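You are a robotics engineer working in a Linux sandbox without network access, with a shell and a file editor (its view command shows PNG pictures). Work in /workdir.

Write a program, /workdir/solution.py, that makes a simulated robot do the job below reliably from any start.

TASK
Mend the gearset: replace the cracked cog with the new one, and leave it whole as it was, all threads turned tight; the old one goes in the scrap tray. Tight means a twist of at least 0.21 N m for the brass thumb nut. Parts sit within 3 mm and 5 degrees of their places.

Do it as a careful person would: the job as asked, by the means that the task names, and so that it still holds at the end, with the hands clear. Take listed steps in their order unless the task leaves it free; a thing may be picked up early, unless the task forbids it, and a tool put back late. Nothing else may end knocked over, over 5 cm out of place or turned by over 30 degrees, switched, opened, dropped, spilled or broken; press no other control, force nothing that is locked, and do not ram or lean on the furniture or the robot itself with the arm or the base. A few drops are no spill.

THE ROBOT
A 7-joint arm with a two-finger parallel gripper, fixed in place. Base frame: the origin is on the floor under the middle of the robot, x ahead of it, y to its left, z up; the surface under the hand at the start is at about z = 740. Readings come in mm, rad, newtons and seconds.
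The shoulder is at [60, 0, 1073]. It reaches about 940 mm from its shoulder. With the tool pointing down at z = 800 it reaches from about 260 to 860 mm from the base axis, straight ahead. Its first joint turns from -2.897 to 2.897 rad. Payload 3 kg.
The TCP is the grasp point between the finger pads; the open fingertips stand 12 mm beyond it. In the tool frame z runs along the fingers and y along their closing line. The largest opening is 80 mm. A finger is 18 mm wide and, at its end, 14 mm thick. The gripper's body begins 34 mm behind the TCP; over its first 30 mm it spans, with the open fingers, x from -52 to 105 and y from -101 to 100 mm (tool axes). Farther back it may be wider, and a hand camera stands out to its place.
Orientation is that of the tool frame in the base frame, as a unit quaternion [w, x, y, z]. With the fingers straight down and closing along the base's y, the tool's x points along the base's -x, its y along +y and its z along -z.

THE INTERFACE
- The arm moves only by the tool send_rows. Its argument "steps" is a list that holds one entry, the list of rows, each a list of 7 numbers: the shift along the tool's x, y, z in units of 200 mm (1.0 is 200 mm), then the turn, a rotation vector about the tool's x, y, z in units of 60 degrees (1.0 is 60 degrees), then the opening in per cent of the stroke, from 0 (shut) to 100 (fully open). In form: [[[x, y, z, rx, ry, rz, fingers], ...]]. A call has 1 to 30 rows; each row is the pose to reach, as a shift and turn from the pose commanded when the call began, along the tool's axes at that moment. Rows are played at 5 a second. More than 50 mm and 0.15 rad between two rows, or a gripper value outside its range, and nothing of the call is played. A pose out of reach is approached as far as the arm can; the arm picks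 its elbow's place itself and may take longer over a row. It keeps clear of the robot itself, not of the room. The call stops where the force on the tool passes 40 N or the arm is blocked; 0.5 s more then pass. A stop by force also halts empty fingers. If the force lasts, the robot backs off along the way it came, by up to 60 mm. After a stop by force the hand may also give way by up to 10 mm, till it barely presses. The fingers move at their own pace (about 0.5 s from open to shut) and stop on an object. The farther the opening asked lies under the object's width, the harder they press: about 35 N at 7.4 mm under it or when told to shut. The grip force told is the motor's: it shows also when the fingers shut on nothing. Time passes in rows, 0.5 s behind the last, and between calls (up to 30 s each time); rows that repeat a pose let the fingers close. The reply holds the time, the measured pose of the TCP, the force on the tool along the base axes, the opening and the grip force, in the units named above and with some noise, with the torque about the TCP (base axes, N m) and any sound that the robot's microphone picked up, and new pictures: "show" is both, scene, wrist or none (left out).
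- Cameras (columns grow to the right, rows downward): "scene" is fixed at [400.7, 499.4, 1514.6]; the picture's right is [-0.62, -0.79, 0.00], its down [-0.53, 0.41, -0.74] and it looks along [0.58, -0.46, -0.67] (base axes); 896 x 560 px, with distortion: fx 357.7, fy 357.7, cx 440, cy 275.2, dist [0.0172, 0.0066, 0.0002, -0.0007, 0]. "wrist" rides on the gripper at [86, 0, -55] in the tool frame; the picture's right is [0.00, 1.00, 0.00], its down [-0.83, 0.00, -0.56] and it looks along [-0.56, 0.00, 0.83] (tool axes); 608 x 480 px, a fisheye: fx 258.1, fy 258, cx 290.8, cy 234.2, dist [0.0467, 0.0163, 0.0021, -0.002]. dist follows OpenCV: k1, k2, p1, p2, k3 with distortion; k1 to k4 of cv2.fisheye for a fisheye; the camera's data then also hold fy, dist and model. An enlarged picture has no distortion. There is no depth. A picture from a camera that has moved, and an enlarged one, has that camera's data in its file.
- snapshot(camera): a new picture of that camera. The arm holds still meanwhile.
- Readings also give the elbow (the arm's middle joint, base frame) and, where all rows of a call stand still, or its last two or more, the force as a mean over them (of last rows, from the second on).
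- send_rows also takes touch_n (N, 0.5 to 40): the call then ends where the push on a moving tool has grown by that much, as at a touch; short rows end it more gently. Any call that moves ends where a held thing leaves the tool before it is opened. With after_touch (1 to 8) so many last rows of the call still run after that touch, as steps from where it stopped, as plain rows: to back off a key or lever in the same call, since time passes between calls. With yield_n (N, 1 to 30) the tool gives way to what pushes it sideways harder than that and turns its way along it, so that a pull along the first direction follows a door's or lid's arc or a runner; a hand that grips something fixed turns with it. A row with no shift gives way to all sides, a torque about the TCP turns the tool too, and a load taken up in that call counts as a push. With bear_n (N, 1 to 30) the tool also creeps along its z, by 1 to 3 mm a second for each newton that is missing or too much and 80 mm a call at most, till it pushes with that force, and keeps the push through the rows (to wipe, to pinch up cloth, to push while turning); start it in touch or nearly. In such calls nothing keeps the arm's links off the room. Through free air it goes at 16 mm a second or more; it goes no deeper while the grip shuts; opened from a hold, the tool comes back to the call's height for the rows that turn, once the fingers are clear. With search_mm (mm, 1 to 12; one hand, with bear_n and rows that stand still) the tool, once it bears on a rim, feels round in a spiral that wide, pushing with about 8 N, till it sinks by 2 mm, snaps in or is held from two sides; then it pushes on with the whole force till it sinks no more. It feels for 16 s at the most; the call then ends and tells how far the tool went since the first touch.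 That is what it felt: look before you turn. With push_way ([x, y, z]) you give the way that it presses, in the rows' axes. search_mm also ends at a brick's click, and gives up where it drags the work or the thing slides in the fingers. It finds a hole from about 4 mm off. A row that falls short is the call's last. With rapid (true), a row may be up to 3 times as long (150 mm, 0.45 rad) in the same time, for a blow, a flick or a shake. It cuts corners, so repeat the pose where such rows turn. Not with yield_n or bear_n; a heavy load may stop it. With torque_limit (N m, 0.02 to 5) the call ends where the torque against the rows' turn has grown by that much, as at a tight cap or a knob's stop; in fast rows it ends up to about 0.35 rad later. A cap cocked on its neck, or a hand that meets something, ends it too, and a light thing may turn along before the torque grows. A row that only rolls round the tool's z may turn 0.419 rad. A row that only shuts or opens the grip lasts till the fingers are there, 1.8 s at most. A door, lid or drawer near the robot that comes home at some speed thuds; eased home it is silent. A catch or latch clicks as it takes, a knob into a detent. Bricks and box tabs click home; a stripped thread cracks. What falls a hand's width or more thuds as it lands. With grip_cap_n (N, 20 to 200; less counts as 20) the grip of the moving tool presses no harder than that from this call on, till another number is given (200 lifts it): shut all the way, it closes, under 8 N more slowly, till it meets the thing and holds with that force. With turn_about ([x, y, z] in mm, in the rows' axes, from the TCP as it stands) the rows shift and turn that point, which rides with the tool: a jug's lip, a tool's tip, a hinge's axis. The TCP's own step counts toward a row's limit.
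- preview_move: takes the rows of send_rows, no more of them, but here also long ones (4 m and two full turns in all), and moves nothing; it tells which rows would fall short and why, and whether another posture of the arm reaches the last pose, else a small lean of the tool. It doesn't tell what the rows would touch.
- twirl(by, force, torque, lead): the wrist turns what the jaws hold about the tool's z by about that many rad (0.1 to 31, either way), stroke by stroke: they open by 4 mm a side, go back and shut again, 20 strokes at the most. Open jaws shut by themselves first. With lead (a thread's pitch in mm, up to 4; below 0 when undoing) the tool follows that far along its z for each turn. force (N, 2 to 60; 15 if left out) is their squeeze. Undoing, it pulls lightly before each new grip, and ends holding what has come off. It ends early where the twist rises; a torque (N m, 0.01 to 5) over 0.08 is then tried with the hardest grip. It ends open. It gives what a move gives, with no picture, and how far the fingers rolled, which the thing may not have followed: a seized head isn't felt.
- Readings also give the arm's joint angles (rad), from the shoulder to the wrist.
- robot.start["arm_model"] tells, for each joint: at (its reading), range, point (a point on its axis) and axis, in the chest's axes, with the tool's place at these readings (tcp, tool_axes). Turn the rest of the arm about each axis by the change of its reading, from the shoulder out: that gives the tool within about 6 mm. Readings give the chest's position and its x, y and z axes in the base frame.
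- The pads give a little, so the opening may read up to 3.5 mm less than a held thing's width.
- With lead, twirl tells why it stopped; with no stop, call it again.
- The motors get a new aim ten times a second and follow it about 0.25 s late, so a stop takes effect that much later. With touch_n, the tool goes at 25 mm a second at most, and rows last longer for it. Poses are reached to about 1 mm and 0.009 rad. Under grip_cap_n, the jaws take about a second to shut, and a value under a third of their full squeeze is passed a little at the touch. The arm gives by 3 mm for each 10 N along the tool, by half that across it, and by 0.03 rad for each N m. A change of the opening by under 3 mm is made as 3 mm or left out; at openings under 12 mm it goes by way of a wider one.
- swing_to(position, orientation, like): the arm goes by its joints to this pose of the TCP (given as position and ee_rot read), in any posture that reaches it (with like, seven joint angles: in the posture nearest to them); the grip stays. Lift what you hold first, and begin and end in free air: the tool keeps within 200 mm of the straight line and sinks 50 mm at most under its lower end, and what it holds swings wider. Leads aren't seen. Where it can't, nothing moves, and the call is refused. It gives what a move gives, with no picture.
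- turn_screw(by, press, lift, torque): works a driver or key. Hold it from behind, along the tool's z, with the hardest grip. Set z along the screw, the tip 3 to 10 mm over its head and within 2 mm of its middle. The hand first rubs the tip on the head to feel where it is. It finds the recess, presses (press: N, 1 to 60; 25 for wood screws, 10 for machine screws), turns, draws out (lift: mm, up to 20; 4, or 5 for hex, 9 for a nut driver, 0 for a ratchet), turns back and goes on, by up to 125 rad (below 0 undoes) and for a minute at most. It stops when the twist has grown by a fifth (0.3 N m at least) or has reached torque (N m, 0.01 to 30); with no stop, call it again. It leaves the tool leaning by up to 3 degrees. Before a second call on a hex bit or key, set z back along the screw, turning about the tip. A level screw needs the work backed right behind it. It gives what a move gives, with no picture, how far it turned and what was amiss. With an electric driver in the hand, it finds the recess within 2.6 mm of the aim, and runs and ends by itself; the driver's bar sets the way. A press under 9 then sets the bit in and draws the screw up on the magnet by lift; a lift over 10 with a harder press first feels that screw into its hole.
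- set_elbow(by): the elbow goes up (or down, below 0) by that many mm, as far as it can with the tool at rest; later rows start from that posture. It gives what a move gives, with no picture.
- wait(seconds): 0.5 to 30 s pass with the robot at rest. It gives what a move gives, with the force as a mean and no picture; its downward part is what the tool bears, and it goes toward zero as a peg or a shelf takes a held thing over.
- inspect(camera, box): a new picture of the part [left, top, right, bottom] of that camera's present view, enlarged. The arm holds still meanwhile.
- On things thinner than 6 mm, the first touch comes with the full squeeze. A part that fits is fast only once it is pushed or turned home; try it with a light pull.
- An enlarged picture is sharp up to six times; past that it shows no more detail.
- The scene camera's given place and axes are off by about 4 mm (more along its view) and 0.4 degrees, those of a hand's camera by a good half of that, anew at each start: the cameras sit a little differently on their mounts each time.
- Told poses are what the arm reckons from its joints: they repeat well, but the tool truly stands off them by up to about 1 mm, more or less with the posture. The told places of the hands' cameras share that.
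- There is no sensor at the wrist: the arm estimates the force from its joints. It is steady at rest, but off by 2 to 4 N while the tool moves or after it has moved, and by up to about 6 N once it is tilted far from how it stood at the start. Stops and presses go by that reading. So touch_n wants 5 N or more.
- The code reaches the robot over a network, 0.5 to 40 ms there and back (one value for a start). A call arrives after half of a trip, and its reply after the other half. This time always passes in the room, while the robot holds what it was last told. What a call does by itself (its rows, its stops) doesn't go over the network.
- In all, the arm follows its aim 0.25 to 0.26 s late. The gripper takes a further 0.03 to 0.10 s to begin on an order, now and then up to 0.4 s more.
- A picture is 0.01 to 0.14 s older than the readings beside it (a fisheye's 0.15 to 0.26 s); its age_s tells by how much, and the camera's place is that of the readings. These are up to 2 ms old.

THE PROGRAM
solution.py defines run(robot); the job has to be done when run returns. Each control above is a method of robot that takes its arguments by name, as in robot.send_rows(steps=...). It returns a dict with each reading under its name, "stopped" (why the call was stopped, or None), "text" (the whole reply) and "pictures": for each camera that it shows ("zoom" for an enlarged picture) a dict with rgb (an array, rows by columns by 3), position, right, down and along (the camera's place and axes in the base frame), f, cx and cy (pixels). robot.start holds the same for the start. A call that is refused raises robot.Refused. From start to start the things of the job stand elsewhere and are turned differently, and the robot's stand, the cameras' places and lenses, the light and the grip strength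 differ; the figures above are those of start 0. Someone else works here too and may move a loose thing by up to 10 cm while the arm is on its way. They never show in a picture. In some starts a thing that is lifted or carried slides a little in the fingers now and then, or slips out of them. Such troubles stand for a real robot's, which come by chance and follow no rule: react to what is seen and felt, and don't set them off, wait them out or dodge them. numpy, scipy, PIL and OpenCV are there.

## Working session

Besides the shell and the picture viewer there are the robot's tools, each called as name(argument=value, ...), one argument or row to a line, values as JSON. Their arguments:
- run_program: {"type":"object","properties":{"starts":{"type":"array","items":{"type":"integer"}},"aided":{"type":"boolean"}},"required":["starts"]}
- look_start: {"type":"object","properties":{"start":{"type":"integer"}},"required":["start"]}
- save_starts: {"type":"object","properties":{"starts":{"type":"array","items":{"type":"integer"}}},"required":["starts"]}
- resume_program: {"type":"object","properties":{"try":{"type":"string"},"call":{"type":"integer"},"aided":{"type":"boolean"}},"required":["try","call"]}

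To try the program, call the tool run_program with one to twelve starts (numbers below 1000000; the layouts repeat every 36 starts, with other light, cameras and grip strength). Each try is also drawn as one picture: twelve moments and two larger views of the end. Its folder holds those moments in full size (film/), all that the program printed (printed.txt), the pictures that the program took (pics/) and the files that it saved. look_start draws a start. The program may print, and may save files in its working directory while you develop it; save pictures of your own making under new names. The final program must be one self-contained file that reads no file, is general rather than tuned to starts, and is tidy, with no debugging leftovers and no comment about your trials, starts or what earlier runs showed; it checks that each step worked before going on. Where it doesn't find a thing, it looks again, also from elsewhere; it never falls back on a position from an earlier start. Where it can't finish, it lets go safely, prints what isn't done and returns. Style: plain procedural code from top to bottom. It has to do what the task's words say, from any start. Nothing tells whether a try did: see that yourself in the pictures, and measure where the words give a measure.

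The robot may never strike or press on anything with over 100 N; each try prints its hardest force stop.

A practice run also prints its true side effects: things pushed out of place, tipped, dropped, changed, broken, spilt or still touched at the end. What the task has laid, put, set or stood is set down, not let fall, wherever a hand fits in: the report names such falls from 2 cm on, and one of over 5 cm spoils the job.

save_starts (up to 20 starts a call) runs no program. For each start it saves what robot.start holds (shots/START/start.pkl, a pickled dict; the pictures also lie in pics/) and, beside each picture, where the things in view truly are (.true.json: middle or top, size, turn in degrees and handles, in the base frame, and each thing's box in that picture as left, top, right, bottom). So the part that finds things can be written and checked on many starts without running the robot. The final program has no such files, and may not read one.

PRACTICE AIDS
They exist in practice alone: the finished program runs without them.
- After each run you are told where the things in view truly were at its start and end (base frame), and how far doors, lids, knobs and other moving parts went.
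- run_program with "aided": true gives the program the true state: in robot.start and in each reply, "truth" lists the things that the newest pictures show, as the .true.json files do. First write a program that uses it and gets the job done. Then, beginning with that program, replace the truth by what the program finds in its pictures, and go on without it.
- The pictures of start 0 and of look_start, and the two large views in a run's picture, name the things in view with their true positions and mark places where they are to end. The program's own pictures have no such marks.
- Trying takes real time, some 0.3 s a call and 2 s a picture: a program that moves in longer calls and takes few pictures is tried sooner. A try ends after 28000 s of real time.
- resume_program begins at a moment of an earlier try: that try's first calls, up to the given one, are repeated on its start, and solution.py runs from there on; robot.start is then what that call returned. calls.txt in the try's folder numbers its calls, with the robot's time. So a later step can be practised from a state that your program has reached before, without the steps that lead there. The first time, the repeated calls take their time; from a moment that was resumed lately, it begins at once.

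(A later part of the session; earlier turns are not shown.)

View /workdir/tmp/m.png

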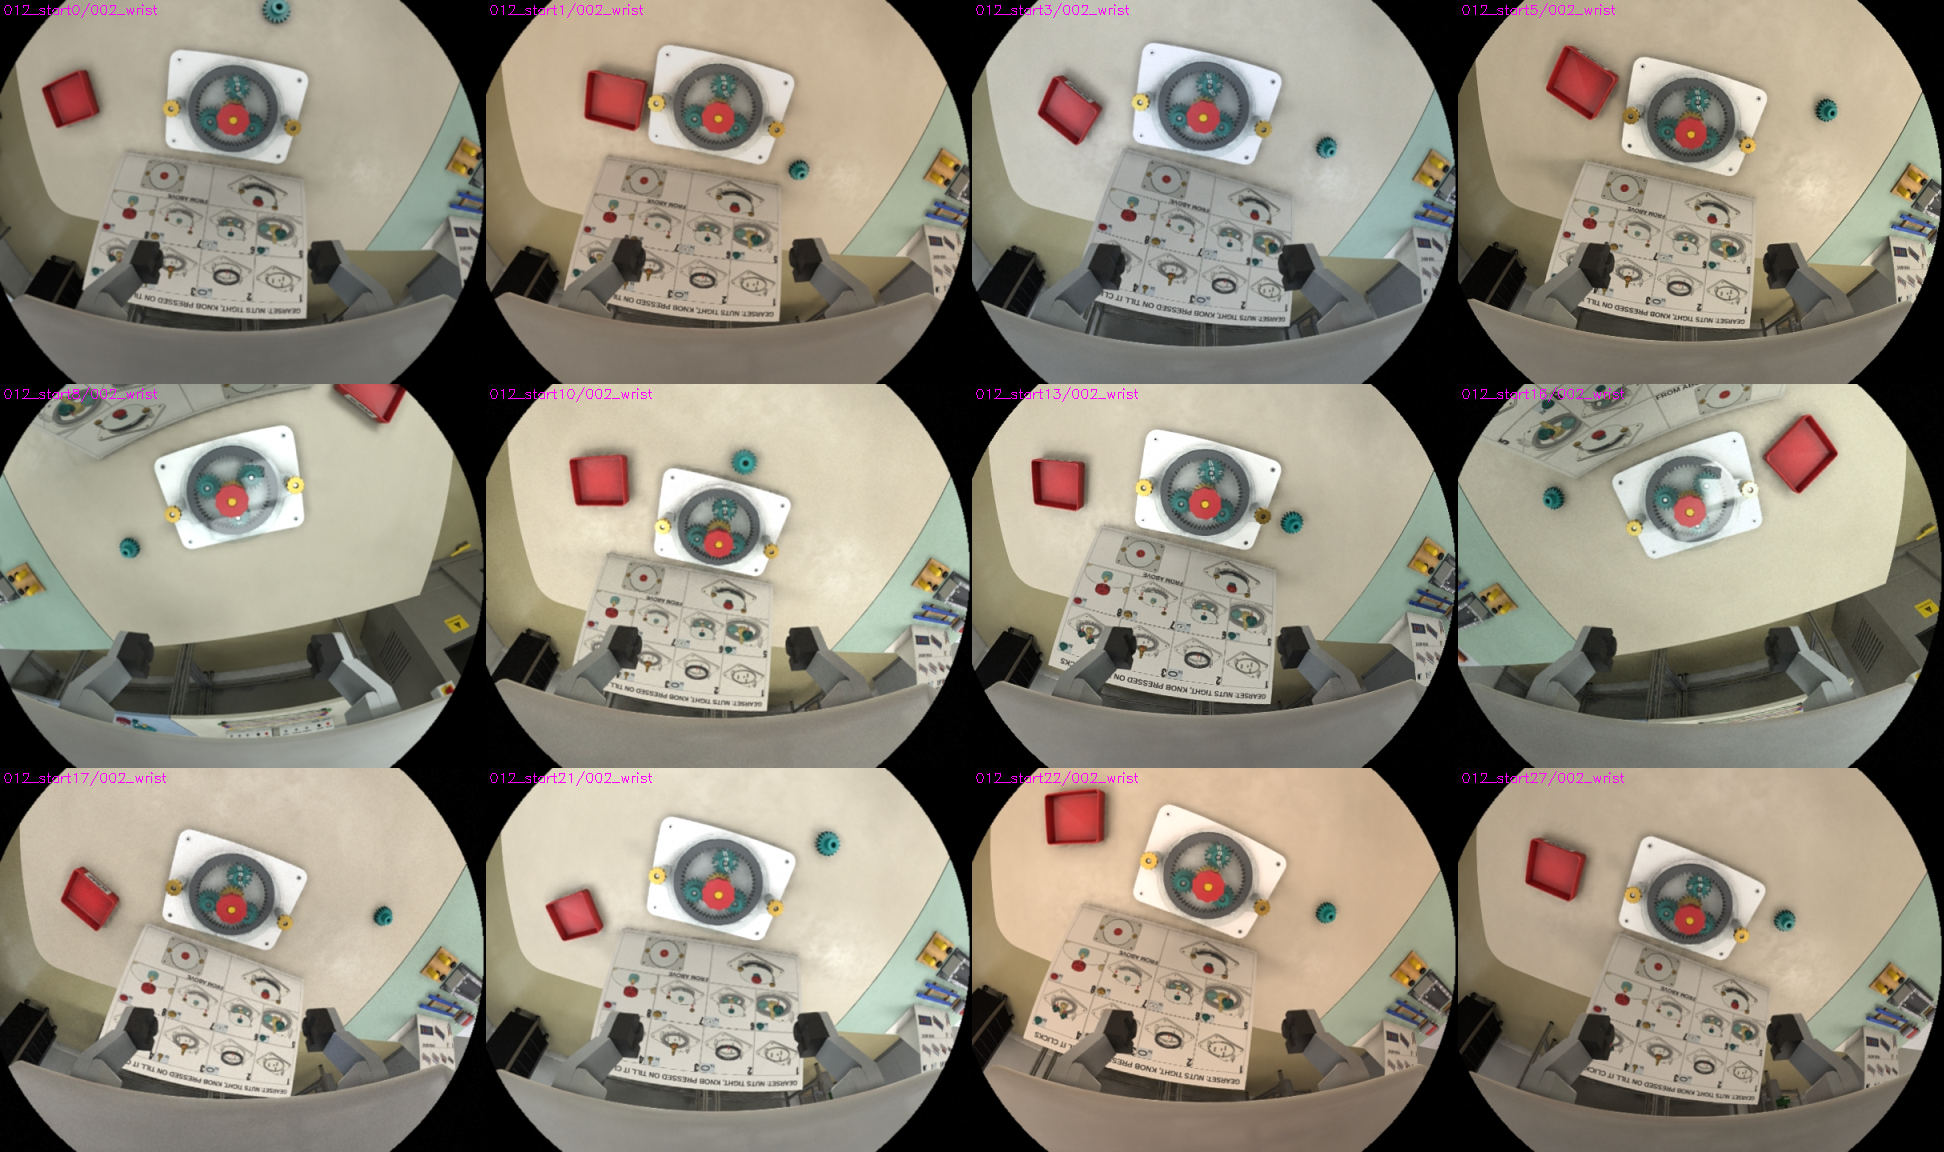

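```bash
cd /workdir && cat > vis.py <<'E'
import numpy as np, cv2, json, glob, re
from scipy.spatial.transform import Rotation as Rot
np.set_printoptions(precision=2,suppress=True,linewidth=200)
def load(f):
    c=json.load(open(f.replace('.png','.json')))
    c={k:(np.array(v) if isinstance(v,list) else v) for k,v in c.items()}
    c['rgb']=np.ascontiguousarray(cv2.imread(f)[:,:,::-1]); return c
def proj(c,P):
    v=np.asarray(P,float)-c['position']; x,y,z=v@c['right'],v@c['down'],v@c['along']
    if c.get('model')=='fisheye':
        r=np.hypot(x,y); th=np.arctan2(r,z); k=c['dist']; td=th*(1+k[0]*th**2+k[1]*th**4+k[2]*th**6+k[3]*th**8); s=td/np.maximum(r,1e-9)
        return np.stack([c['cx']+c['f']*x*s,c['cy']+c['fy']*y*s],-1)
    x,y=x/z,y/z
    if 'dist' in c:
        k1,k2,p1,p2,k3=c['dist']; r2=x*x+y*y; s=1+k1*r2+k2*r2**2+k3*r2**3
        x,y=x*s+2*p1*x*y+p2*(r2+2*x*x),y*s+p1*(r2+2*y*y)+2*p2*x*y
    return np.stack([c['cx']+c['f']*x,c['cy']+c.get('fy',c['f'])*y],-1)
def ortho(c,C,yaw,z,hx,hy,res):
    a=np.radians(yaw); ex=np.array([np.cos(a),np.sin(a),0]); ey=np.array([-ex[1],ex[0],0])
    X,Y=np.meshgrid(np.arange(-hx,hx+1e-6,res),np.arange(hy,-hy-1e-6,-res))
    P=np.array([C[0],C[1],z])+X[...,None]*ex+Y[...,None]*ey
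    uv=proj(c,P).astype(np.float32)
    return cv2.remap(c['rgb'],uv[...,0],uv[...,1],cv2.INTER_LINEAR)
def gtruth(s):
    for c in ('scene','wrist'):
        for t in json.load(open(f'/workdir/shots/{s%36}/pics/000_{c}.true.json'))['things']:
            if t['name']=='ring gear': return np.array(t['centre'][:2]),t['yaw']
def save(f,im): cv2.imwrite(f,np.ascontiguousarray(im[:,:,::-1]) if im.ndim==3 else im)
E
python3 - <<'E'
from vis import *
rows=[]
for s in (0,16,22):
    C,y=gtruth(s)
    fs=sorted(glob.glob(f'runs/012_start{s}/pics/*zoom.png'))
    rows.append(np.hstack([ortho(load(f),C,y,754,135,115,0.6) for f in fs[:4]]))
save('tmp/m.png',np.vstack(rows))
E
```

```text
(no output)
```

View /workdir/tmp/m.png

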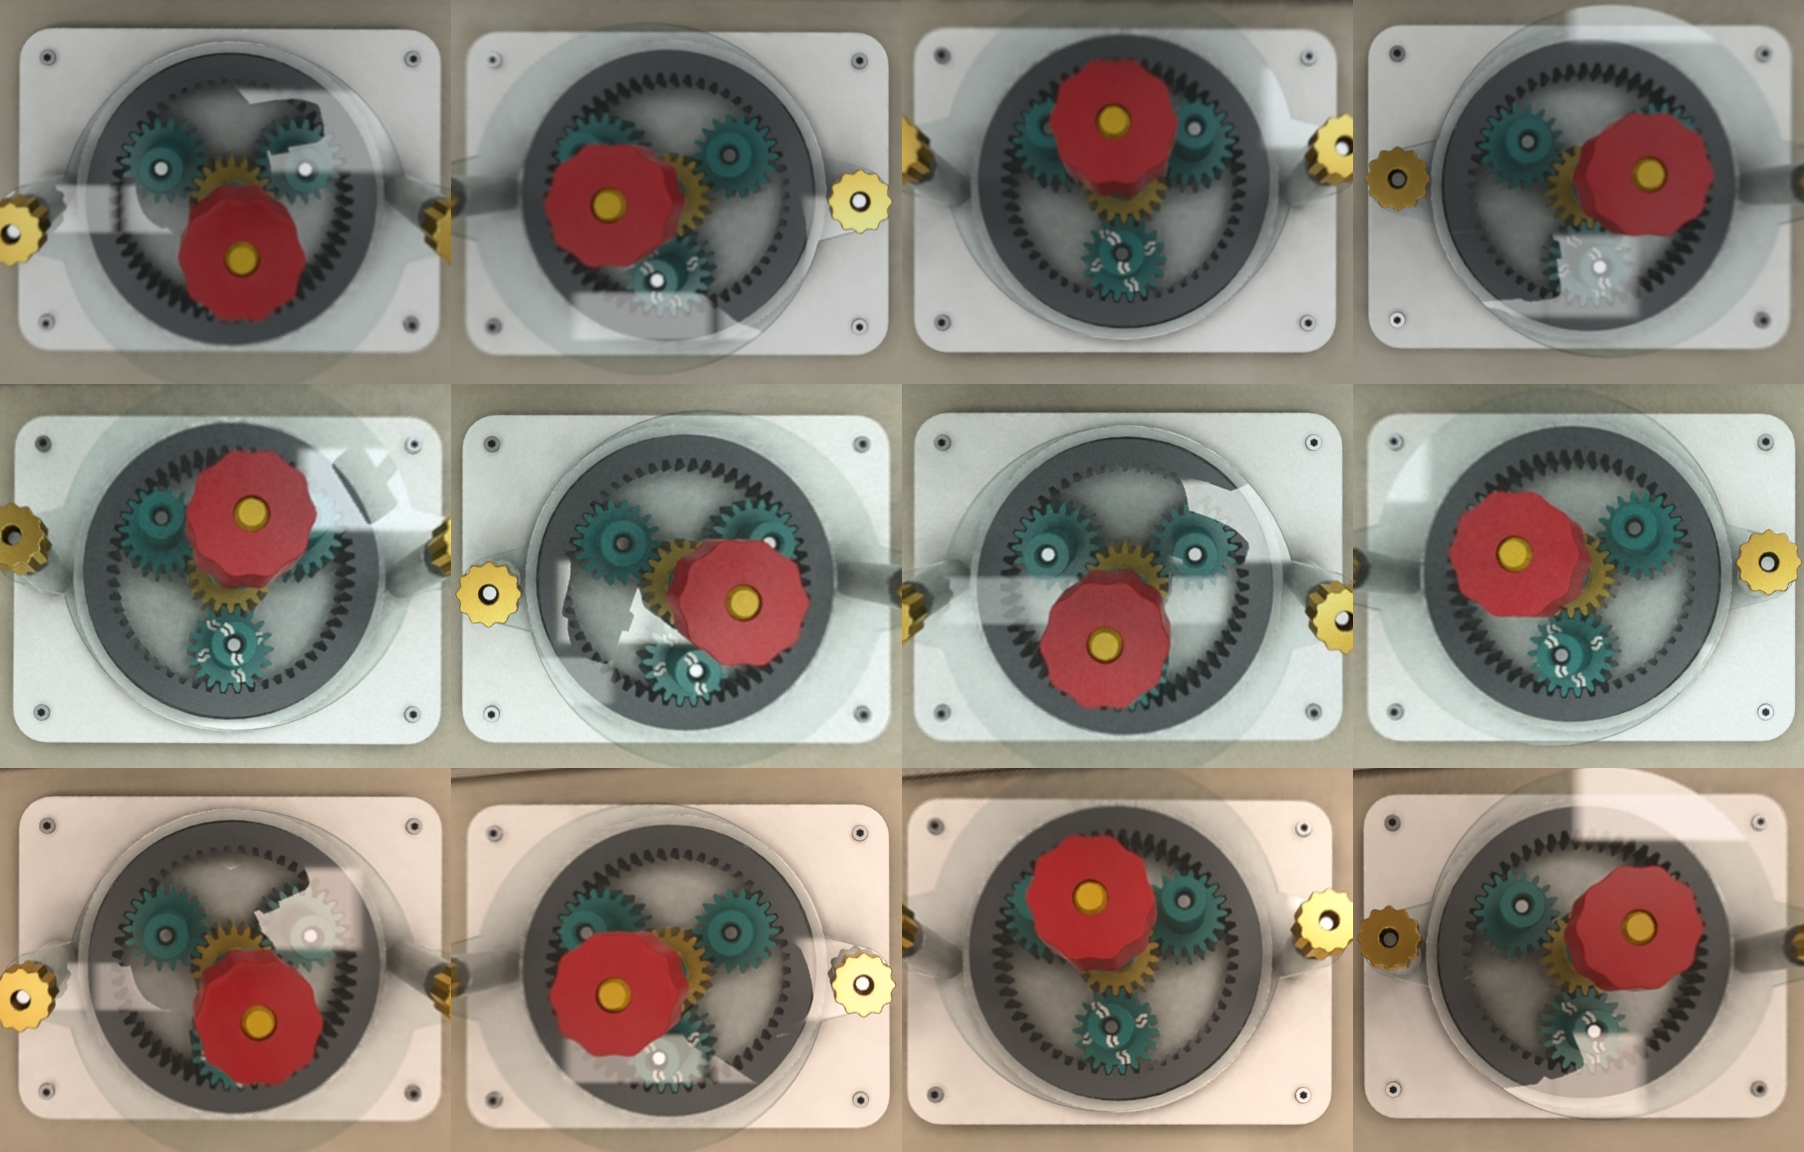

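```bash
cd /workdir && ls && cat devlib.py && cat vis.py && cat mont.py
```

```text
devlib.py
e1.py
e2.py
e3.py
e4.py
e5.py
e6.py
e7.py
mk.sh
mont.py
pics
reach.py
runs
shots
solution.py
start0
summ.py
tmp
vis.py
import numpy as np, cv2, json
from scipy.spatial.transform import Rotation as Rot
np.set_printoptions(precision=2,suppress=True,linewidth=200)
def R_of(q): return Rot.from_quat([q[1],q[2],q[3],q[0]]).as_matrix()
def down(yaw):
    return Rot.from_euler('z',yaw,degrees=True).as_matrix()@np.diag([-1.,1.,-1.])
def yaw_of(R): return np.degrees(np.arctan2(-R[1,0],-R[0,0]))
S={}
def brief(r,tag=""):
    R=R_of(r['ee_rot'])
    extra=[l for l in r['text'].split('\n') if not l.startswith(('time_s','position','ee_rot','force:','moment:','gripper_','joint','elbow','chest','mean force','stopped'))]
    print(f"{tag:10s} t={r['time_s']:.1f} p={np.array(r['position'])} yaw={yaw_of(R):.1f} z={R[:2,2]*57.3} F={np.array(r['force'])} M={np.array(r['moment'])} w={r['gripper_width']} gf={r['gripper_force']} stop={(r['stopped'] or '')[:70]}",' | '.join(extra))
def note(r,tag=''):
    S['r']=r; S['p']=np.array(r['position']); S['R']=R_of(r['ee_rot']); tag is not None and brief(r,tag); return r
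def cyaw():
    r=S['r']; y=yaw_of(S['R']); ref=np.degrees(np.arctan2(S['p'][1],S['p'][0]-60)-r['joint angles'][6])
    return y+360*round((ref-y)/360)
def move(robot,p,yaw,g,show='none',step=45,tag='move',hold=0,**k):
    p=np.array(p,float)
    while True:
        p0,R0=S['p'],S['R']; y0=cyaw()
        n=max(1,int(np.ceil(max(np.linalg.norm(p-p0)/step,abs(yaw-y0)/7.5))))
        m=min(n,30-hold,22)
        rows=[]
        for i in range(1,m+1):
            d=R0.T@(p-p0)*i/n; rv=Rot.from_matrix(R0.T@down(y0+(yaw-y0)*i/n)).as_rotvec()
            rows.append([*(d/200),*(rv/np.radians(60)),g])
        rows+=[rows[-1]]*hold
        r=robot.send_rows(steps=[[[float(x) for x in w] for w in rows]],show=show if m==n else 'none',**k)
        note(r,tag)
        if r['stopped'] and 'reach' in r['stopped']: raise Exception(r['stopped'])
        if m==n or r['stopped']: return r
def goto(robot,p,R,g,**k):
    move(robot,p,R,g,hold=1,tag=None); return move(robot,p,R,g,hold=1,**k)
def grip(robot,g,n=1,tag='grip',**k):
    return note(robot.send_rows(steps=[[[0,0,0,0,0,0,g]]*n],**k),tag)
def rel(robot,d,g,n=1,rz=0,tag='rel',hold=0,**k):
    d=S['R'].T@np.array(d,float)
    rows=[[*[float(x) for x in d*i/n/200],0,0,rz*i/n/60,g] for i in range(1,n+1)]
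    return note(robot.send_rows(steps=[rows+[rows[-1]]*hold],**k),tag)
def truth(robot,only=None):
    r=robot.snapshot(camera='wrist'); r2=robot.snapshot(camera='scene')
    seen=set()
    for x in (r,r2):
        T=x['truth']; T=T['things'] if isinstance(T,dict) else T
        for t in T:
            if 'centre' in t and (only is None or any(o in t['name'] for o in only)):
                s=f"{t['name']} {[int(v) for v in t['centre']]} y{t['yaw']:.0f} t{t['tilt']}"
                seen.add(s)
    print('   TRUTH','; '.join(sorted(seen)))
def proj(c,P):
    v=np.atleast_2d(P)-c['position']; x,y,z=v@c['right'],v@c['down'],v@c['along']
    if c.get('model')=='fisheye':
        r=np.hypot(x,y); th=np.arctan2(r,z); k=c['dist']; td=th*(1+k[0]*th**2+k[1]*th**4+k[2]*th**6+k[3]*th**8); s=td/np.maximum(r,1e-9)
        return np.c_[c['cx']+c['f']*x*s,c['cy']+c['fy']*y*s]
    x,y=x/z,y/z
    if 'dist' in c:
        k1,k2,p1,p2,k3=c['dist']; r2=x*x+y*y; s=1+k1*r2+k2*r2**2+k3*r2**3
        x,y=x*s+2*p1*x*y+p2*(r2+2*x*x),y*s+p1*(r2+2*y*y)+2*p2*x*y
    return np.c_[c['cx']+c['f']*x,c['cy']+c.get('fy',c['f'])*y]
def szoom(robot,P,half):
    c=robot.start['pictures']['scene'] if 'scene' in robot.start.get('pictures',{}) else S.setdefault('sc',robot.snapshot(camera='scene')['pictures']['scene'])
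    u,v=proj(c,P)[0]; return robot.inspect(camera='scene',box=[int(u-half*1.6),int(v-half),int(u+half*1.6),int(v+half)])
import numpy as np, cv2, json, glob, re
from scipy.spatial.transform import Rotation as Rot
np.set_printoptions(precision=2,suppress=True,linewidth=200)
def load(f):
    c=json.load(open(f.replace('.png','.json')))
    c={k:(np.array(v) if isinstance(v,list) else v) for k,v in c.items()}
    c['rgb']=np.ascontiguousarray(cv2.imread(f)[:,:,::-1]); return c
def proj(c,P):
    v=np.asarray(P,float)-c['position']; x,y,z=v@c['right'],v@c['down'],v@c['along']
    if c.get('model')=='fisheye':
        r=np.hypot(x,y); th=np.arctan2(r,z); k=c['dist']; td=th*(1+k[0]*th**2+k[1]*th**4+k[2]*th**6+k[3]*th**8); s=td/np.maximum(r,1e-9)
        return np.stack([c['cx']+c['f']*x*s,c['cy']+c['fy']*y*s],-1)
    x,y=x/z,y/z
    if 'dist' in c:
        k1,k2,p1,p2,k3=c['dist']; r2=x*x+y*y; s=1+k1*r2+k2*r2**2+k3*r2**3
        x,y=x*s+2*p1*x*y+p2*(r2+2*x*x),y*s+p1*(r2+2*y*y)+2*p2*x*y
    return np.stack([c['cx']+c['f']*x,c['cy']+c.get('fy',c['f'])*y],-1)
def ortho(c,C,yaw,z,hx,hy,res):
    a=np.radians(yaw); ex=np.array([np.cos(a),np.sin(a),0]); ey=np.array([-ex[1],ex[0],0])
    X,Y=np.meshgrid(np.arange(-hx,hx+1e-6,res),np.arange(hy,-hy-1e-6,-res))
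    P=np.array([C[0],C[1],z])+X[...,None]*ex+Y[...,None]*ey
    uv=proj(c,P).astype(np.float32)
    return cv2.remap(c['rgb'],uv[...,0],uv[...,1],cv2.INTER_LINEAR)
def gtruth(s):
    for c in ('scene','wrist'):
        for t in json.load(open(f'/workdir/shots/{s%36}/pics/000_{c}.true.json'))['things']:
            if t['name']=='ring gear': return np.array(t['centre'][:2]),t['yaw']
def save(f,im): cv2.imwrite(f,np.ascontiguousarray(im[:,:,::-1]) if im.ndim==3 else im)
import sys,cv2,numpy as np
out=sys.argv[1]; cols=int(sys.argv[2]); sc=float(sys.argv[3]); fs=sys.argv[4:]
ims=[]
for f in fs:
    rot=f.endswith(':r'); f=f.split(':')[0]
    im=cv2.imread(f)
    if rot: im=np.ascontiguousarray(im[::-1,::-1])
    im=cv2.resize(im,None,fx=sc,fy=sc,interpolation=cv2.INTER_AREA if sc<1 else cv2.INTER_CUBIC)
    cv2.putText(im,'/'.join(f.split('/')[-3:]).replace('pics/','').replace('.png',''),(3,14),0,0.45,(255,0,255),1)
    ims.append(im)
h=max(i.shape[0] for i in ims); w=max(i.shape[1] for i in ims)
rows=(len(ims)+cols-1)//cols
M=np.zeros((rows*h,cols*w,3),np.uint8)
for k,im in enumerate(ims): M[k//cols*h:k//cols*h+im.shape[0],k%cols*w:k%cols*w+im.shape[1]]=im
cv2.imwrite(out,M)
```

```bash
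cd /workdir && cat e7.py && cat shots/0/pics/*scene*.true.json | head -c 6000; ls shots/0 shots/0/pics runs; nproc; python3 -c "import scipy, cv2, numpy; print(scipy.__version__, cv2.__version__, numpy.__version__)"
```

```text
def lim(p,rmax):
    p=np.array(p,float); d=p[:2]-[60,0]; r=np.linalg.norm(d)
    if r>rmax: p[:2]=np.array([60,0])+d*rmax/r
    return p
def run(robot):
    note(robot.start)
    T=robot.start['truth']; T=T['things'] if isinstance(T,dict) else T
    g=[t for t in T if t['name'] in('ring gear','red hand knob')][0]; C=np.array(g['centre'][:2])
    az=np.degrees(np.arctan2(C[1],C[0]-60))
    move(robot,[*S['p'][:2],1090],cyaw(),100,tag=None)
    H=lim([*C,1090],690)
    for y in (az,az+120):
        move(robot,H,y,100,hold=1,show='wrist')
    for z,y in ((930,az+180),(930,az+90),(930,az),(930,az-90),(880,az)):
        move(robot,[*C,z],cyaw(),100,tag=None)
        r=move(robot,[*C,z],y,100,hold=1,show='wrist')
        robot.inspect(camera='wrist',box=[110,10,470,340])
{"time_s": 0.0, "things": [{"name": "ring gear", "centre": [635.0, 95.0, 762.0], "size": [164.0, 164.0, 16.0], "yaw": -90.0, "tilt": 0, "foot_top_z": [754.0, 770.0], "box": [478, 363, 553, 432]}, {"name": "sun gear", "centre": [635.0, 95.0, 792.0], "size": [48.0, 48.0, 77.0], "yaw": -90.0, "tilt": 0, "foot_top_z": [754.0, 831.0], "box": [504, 377, 526, 408]}, {"name": "cog", "centre": [440.0, 137.0, 756.0], "size": [48.0, 48.0, 32.0], "yaw": -131.0, "tilt": 0, "foot_top_z": [740.0, 772.0], "box": [559, 471, 587, 502]}, {"name": "cog", "centre": [657.0, 57.0, 770.0], "size": [48.0, 48.0, 32.0], "yaw": -60.0, "tilt": 0, "foot_top_z": [754.0, 786.0]}, {"name": "cog", "centre": [657.0, 133.0, 770.0], "size": [48.0, 48.0, 32.0], "yaw": 60.0, "tilt": 0, "foot_top_z": [754.0, 786.0], "box":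 [486, 387, 507, 410]}, {"name": "clear guard", "centre": [635.0, 95.0, 801.0], "size": [234.0, 176.0, 23.0], "yaw": -90.0, "tilt": 0, "foot_top_z": [790.0, 813.0], "box": [475, 355, 558, 428]}, {"name": "brass thumb nut", "centre": [635.0, 199.0, 803.0], "size": [29.0, 29.0, 16.0], "yaw": -90.0, "tilt": 0, "foot_top_z": [795.0, 811.0], "box": [476, 405, 491, 421]}, {"name": "brass thumb nut", "centre": [635.0, -9.0, 803.0], "size": [29.0, 29.0, 16.0], "yaw": -90.0, "tilt": 0, "foot_top_z": [795.0, 811.0], "box": [541, 356, 555, 368]}, {"name": "red hand knob", "centre": [635.0, 95.0, 823.0], "size": [51.0, 51.0, 16.0], "yaw": -90.0, "tilt": 0, "foot_top_z": [815.0, 831.0], "box": [507, 370, 532, 394]}, {"name": "cracked cog", "centre": [591.0, 95.0, 770.0], "size": [48.0, 48.0, 32.0], "yaw": 180.0, "tilt": 0, "foot_top_z": [754.0, 786.0], "box": [518, 399, 541, 422]}, {"name": "scrap tray", "top": [641.0, -261.0, 744.0], "size": [112.0, 92.0], "yaw": -73.0}, {"name": "scrap tray", "centre": [641.0, -261.0, 755.0], "size": [120.0, 100.0, 30.0], "yaw": -73.0, "tilt": 0, "foot_top_z": [740.0, 770.0], "box": [576, 302, 628, 349]}, {"name": "leaflet", "centre": [858.0, 73.0, 873.0], "size": [420.0, 193.0, 265.0], "yaw": -91.0, "tilt": 0, "foot_top_z": [740.0, 1005.0], "box": [369, 221, 539, 405]}]}runs:
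003_start0
004_start0
005_start0
006_start0
007_start0
008_start0
009_start0
010_start0
011_start0
012_start0
012_start1
012_start10
012_start13
012_start16
012_start17
012_start21
012_start22
012_start27
012_start3
012_start5
012_start8

shots/0:
pics
start.pkl

shots/0/pics:
000_scene.json
000_scene.png
000_scene.true.json
000_wrist.json
000_wrist.png
000_wrist.true.json
2
1.16.1 4.12.0 2.3.5
```

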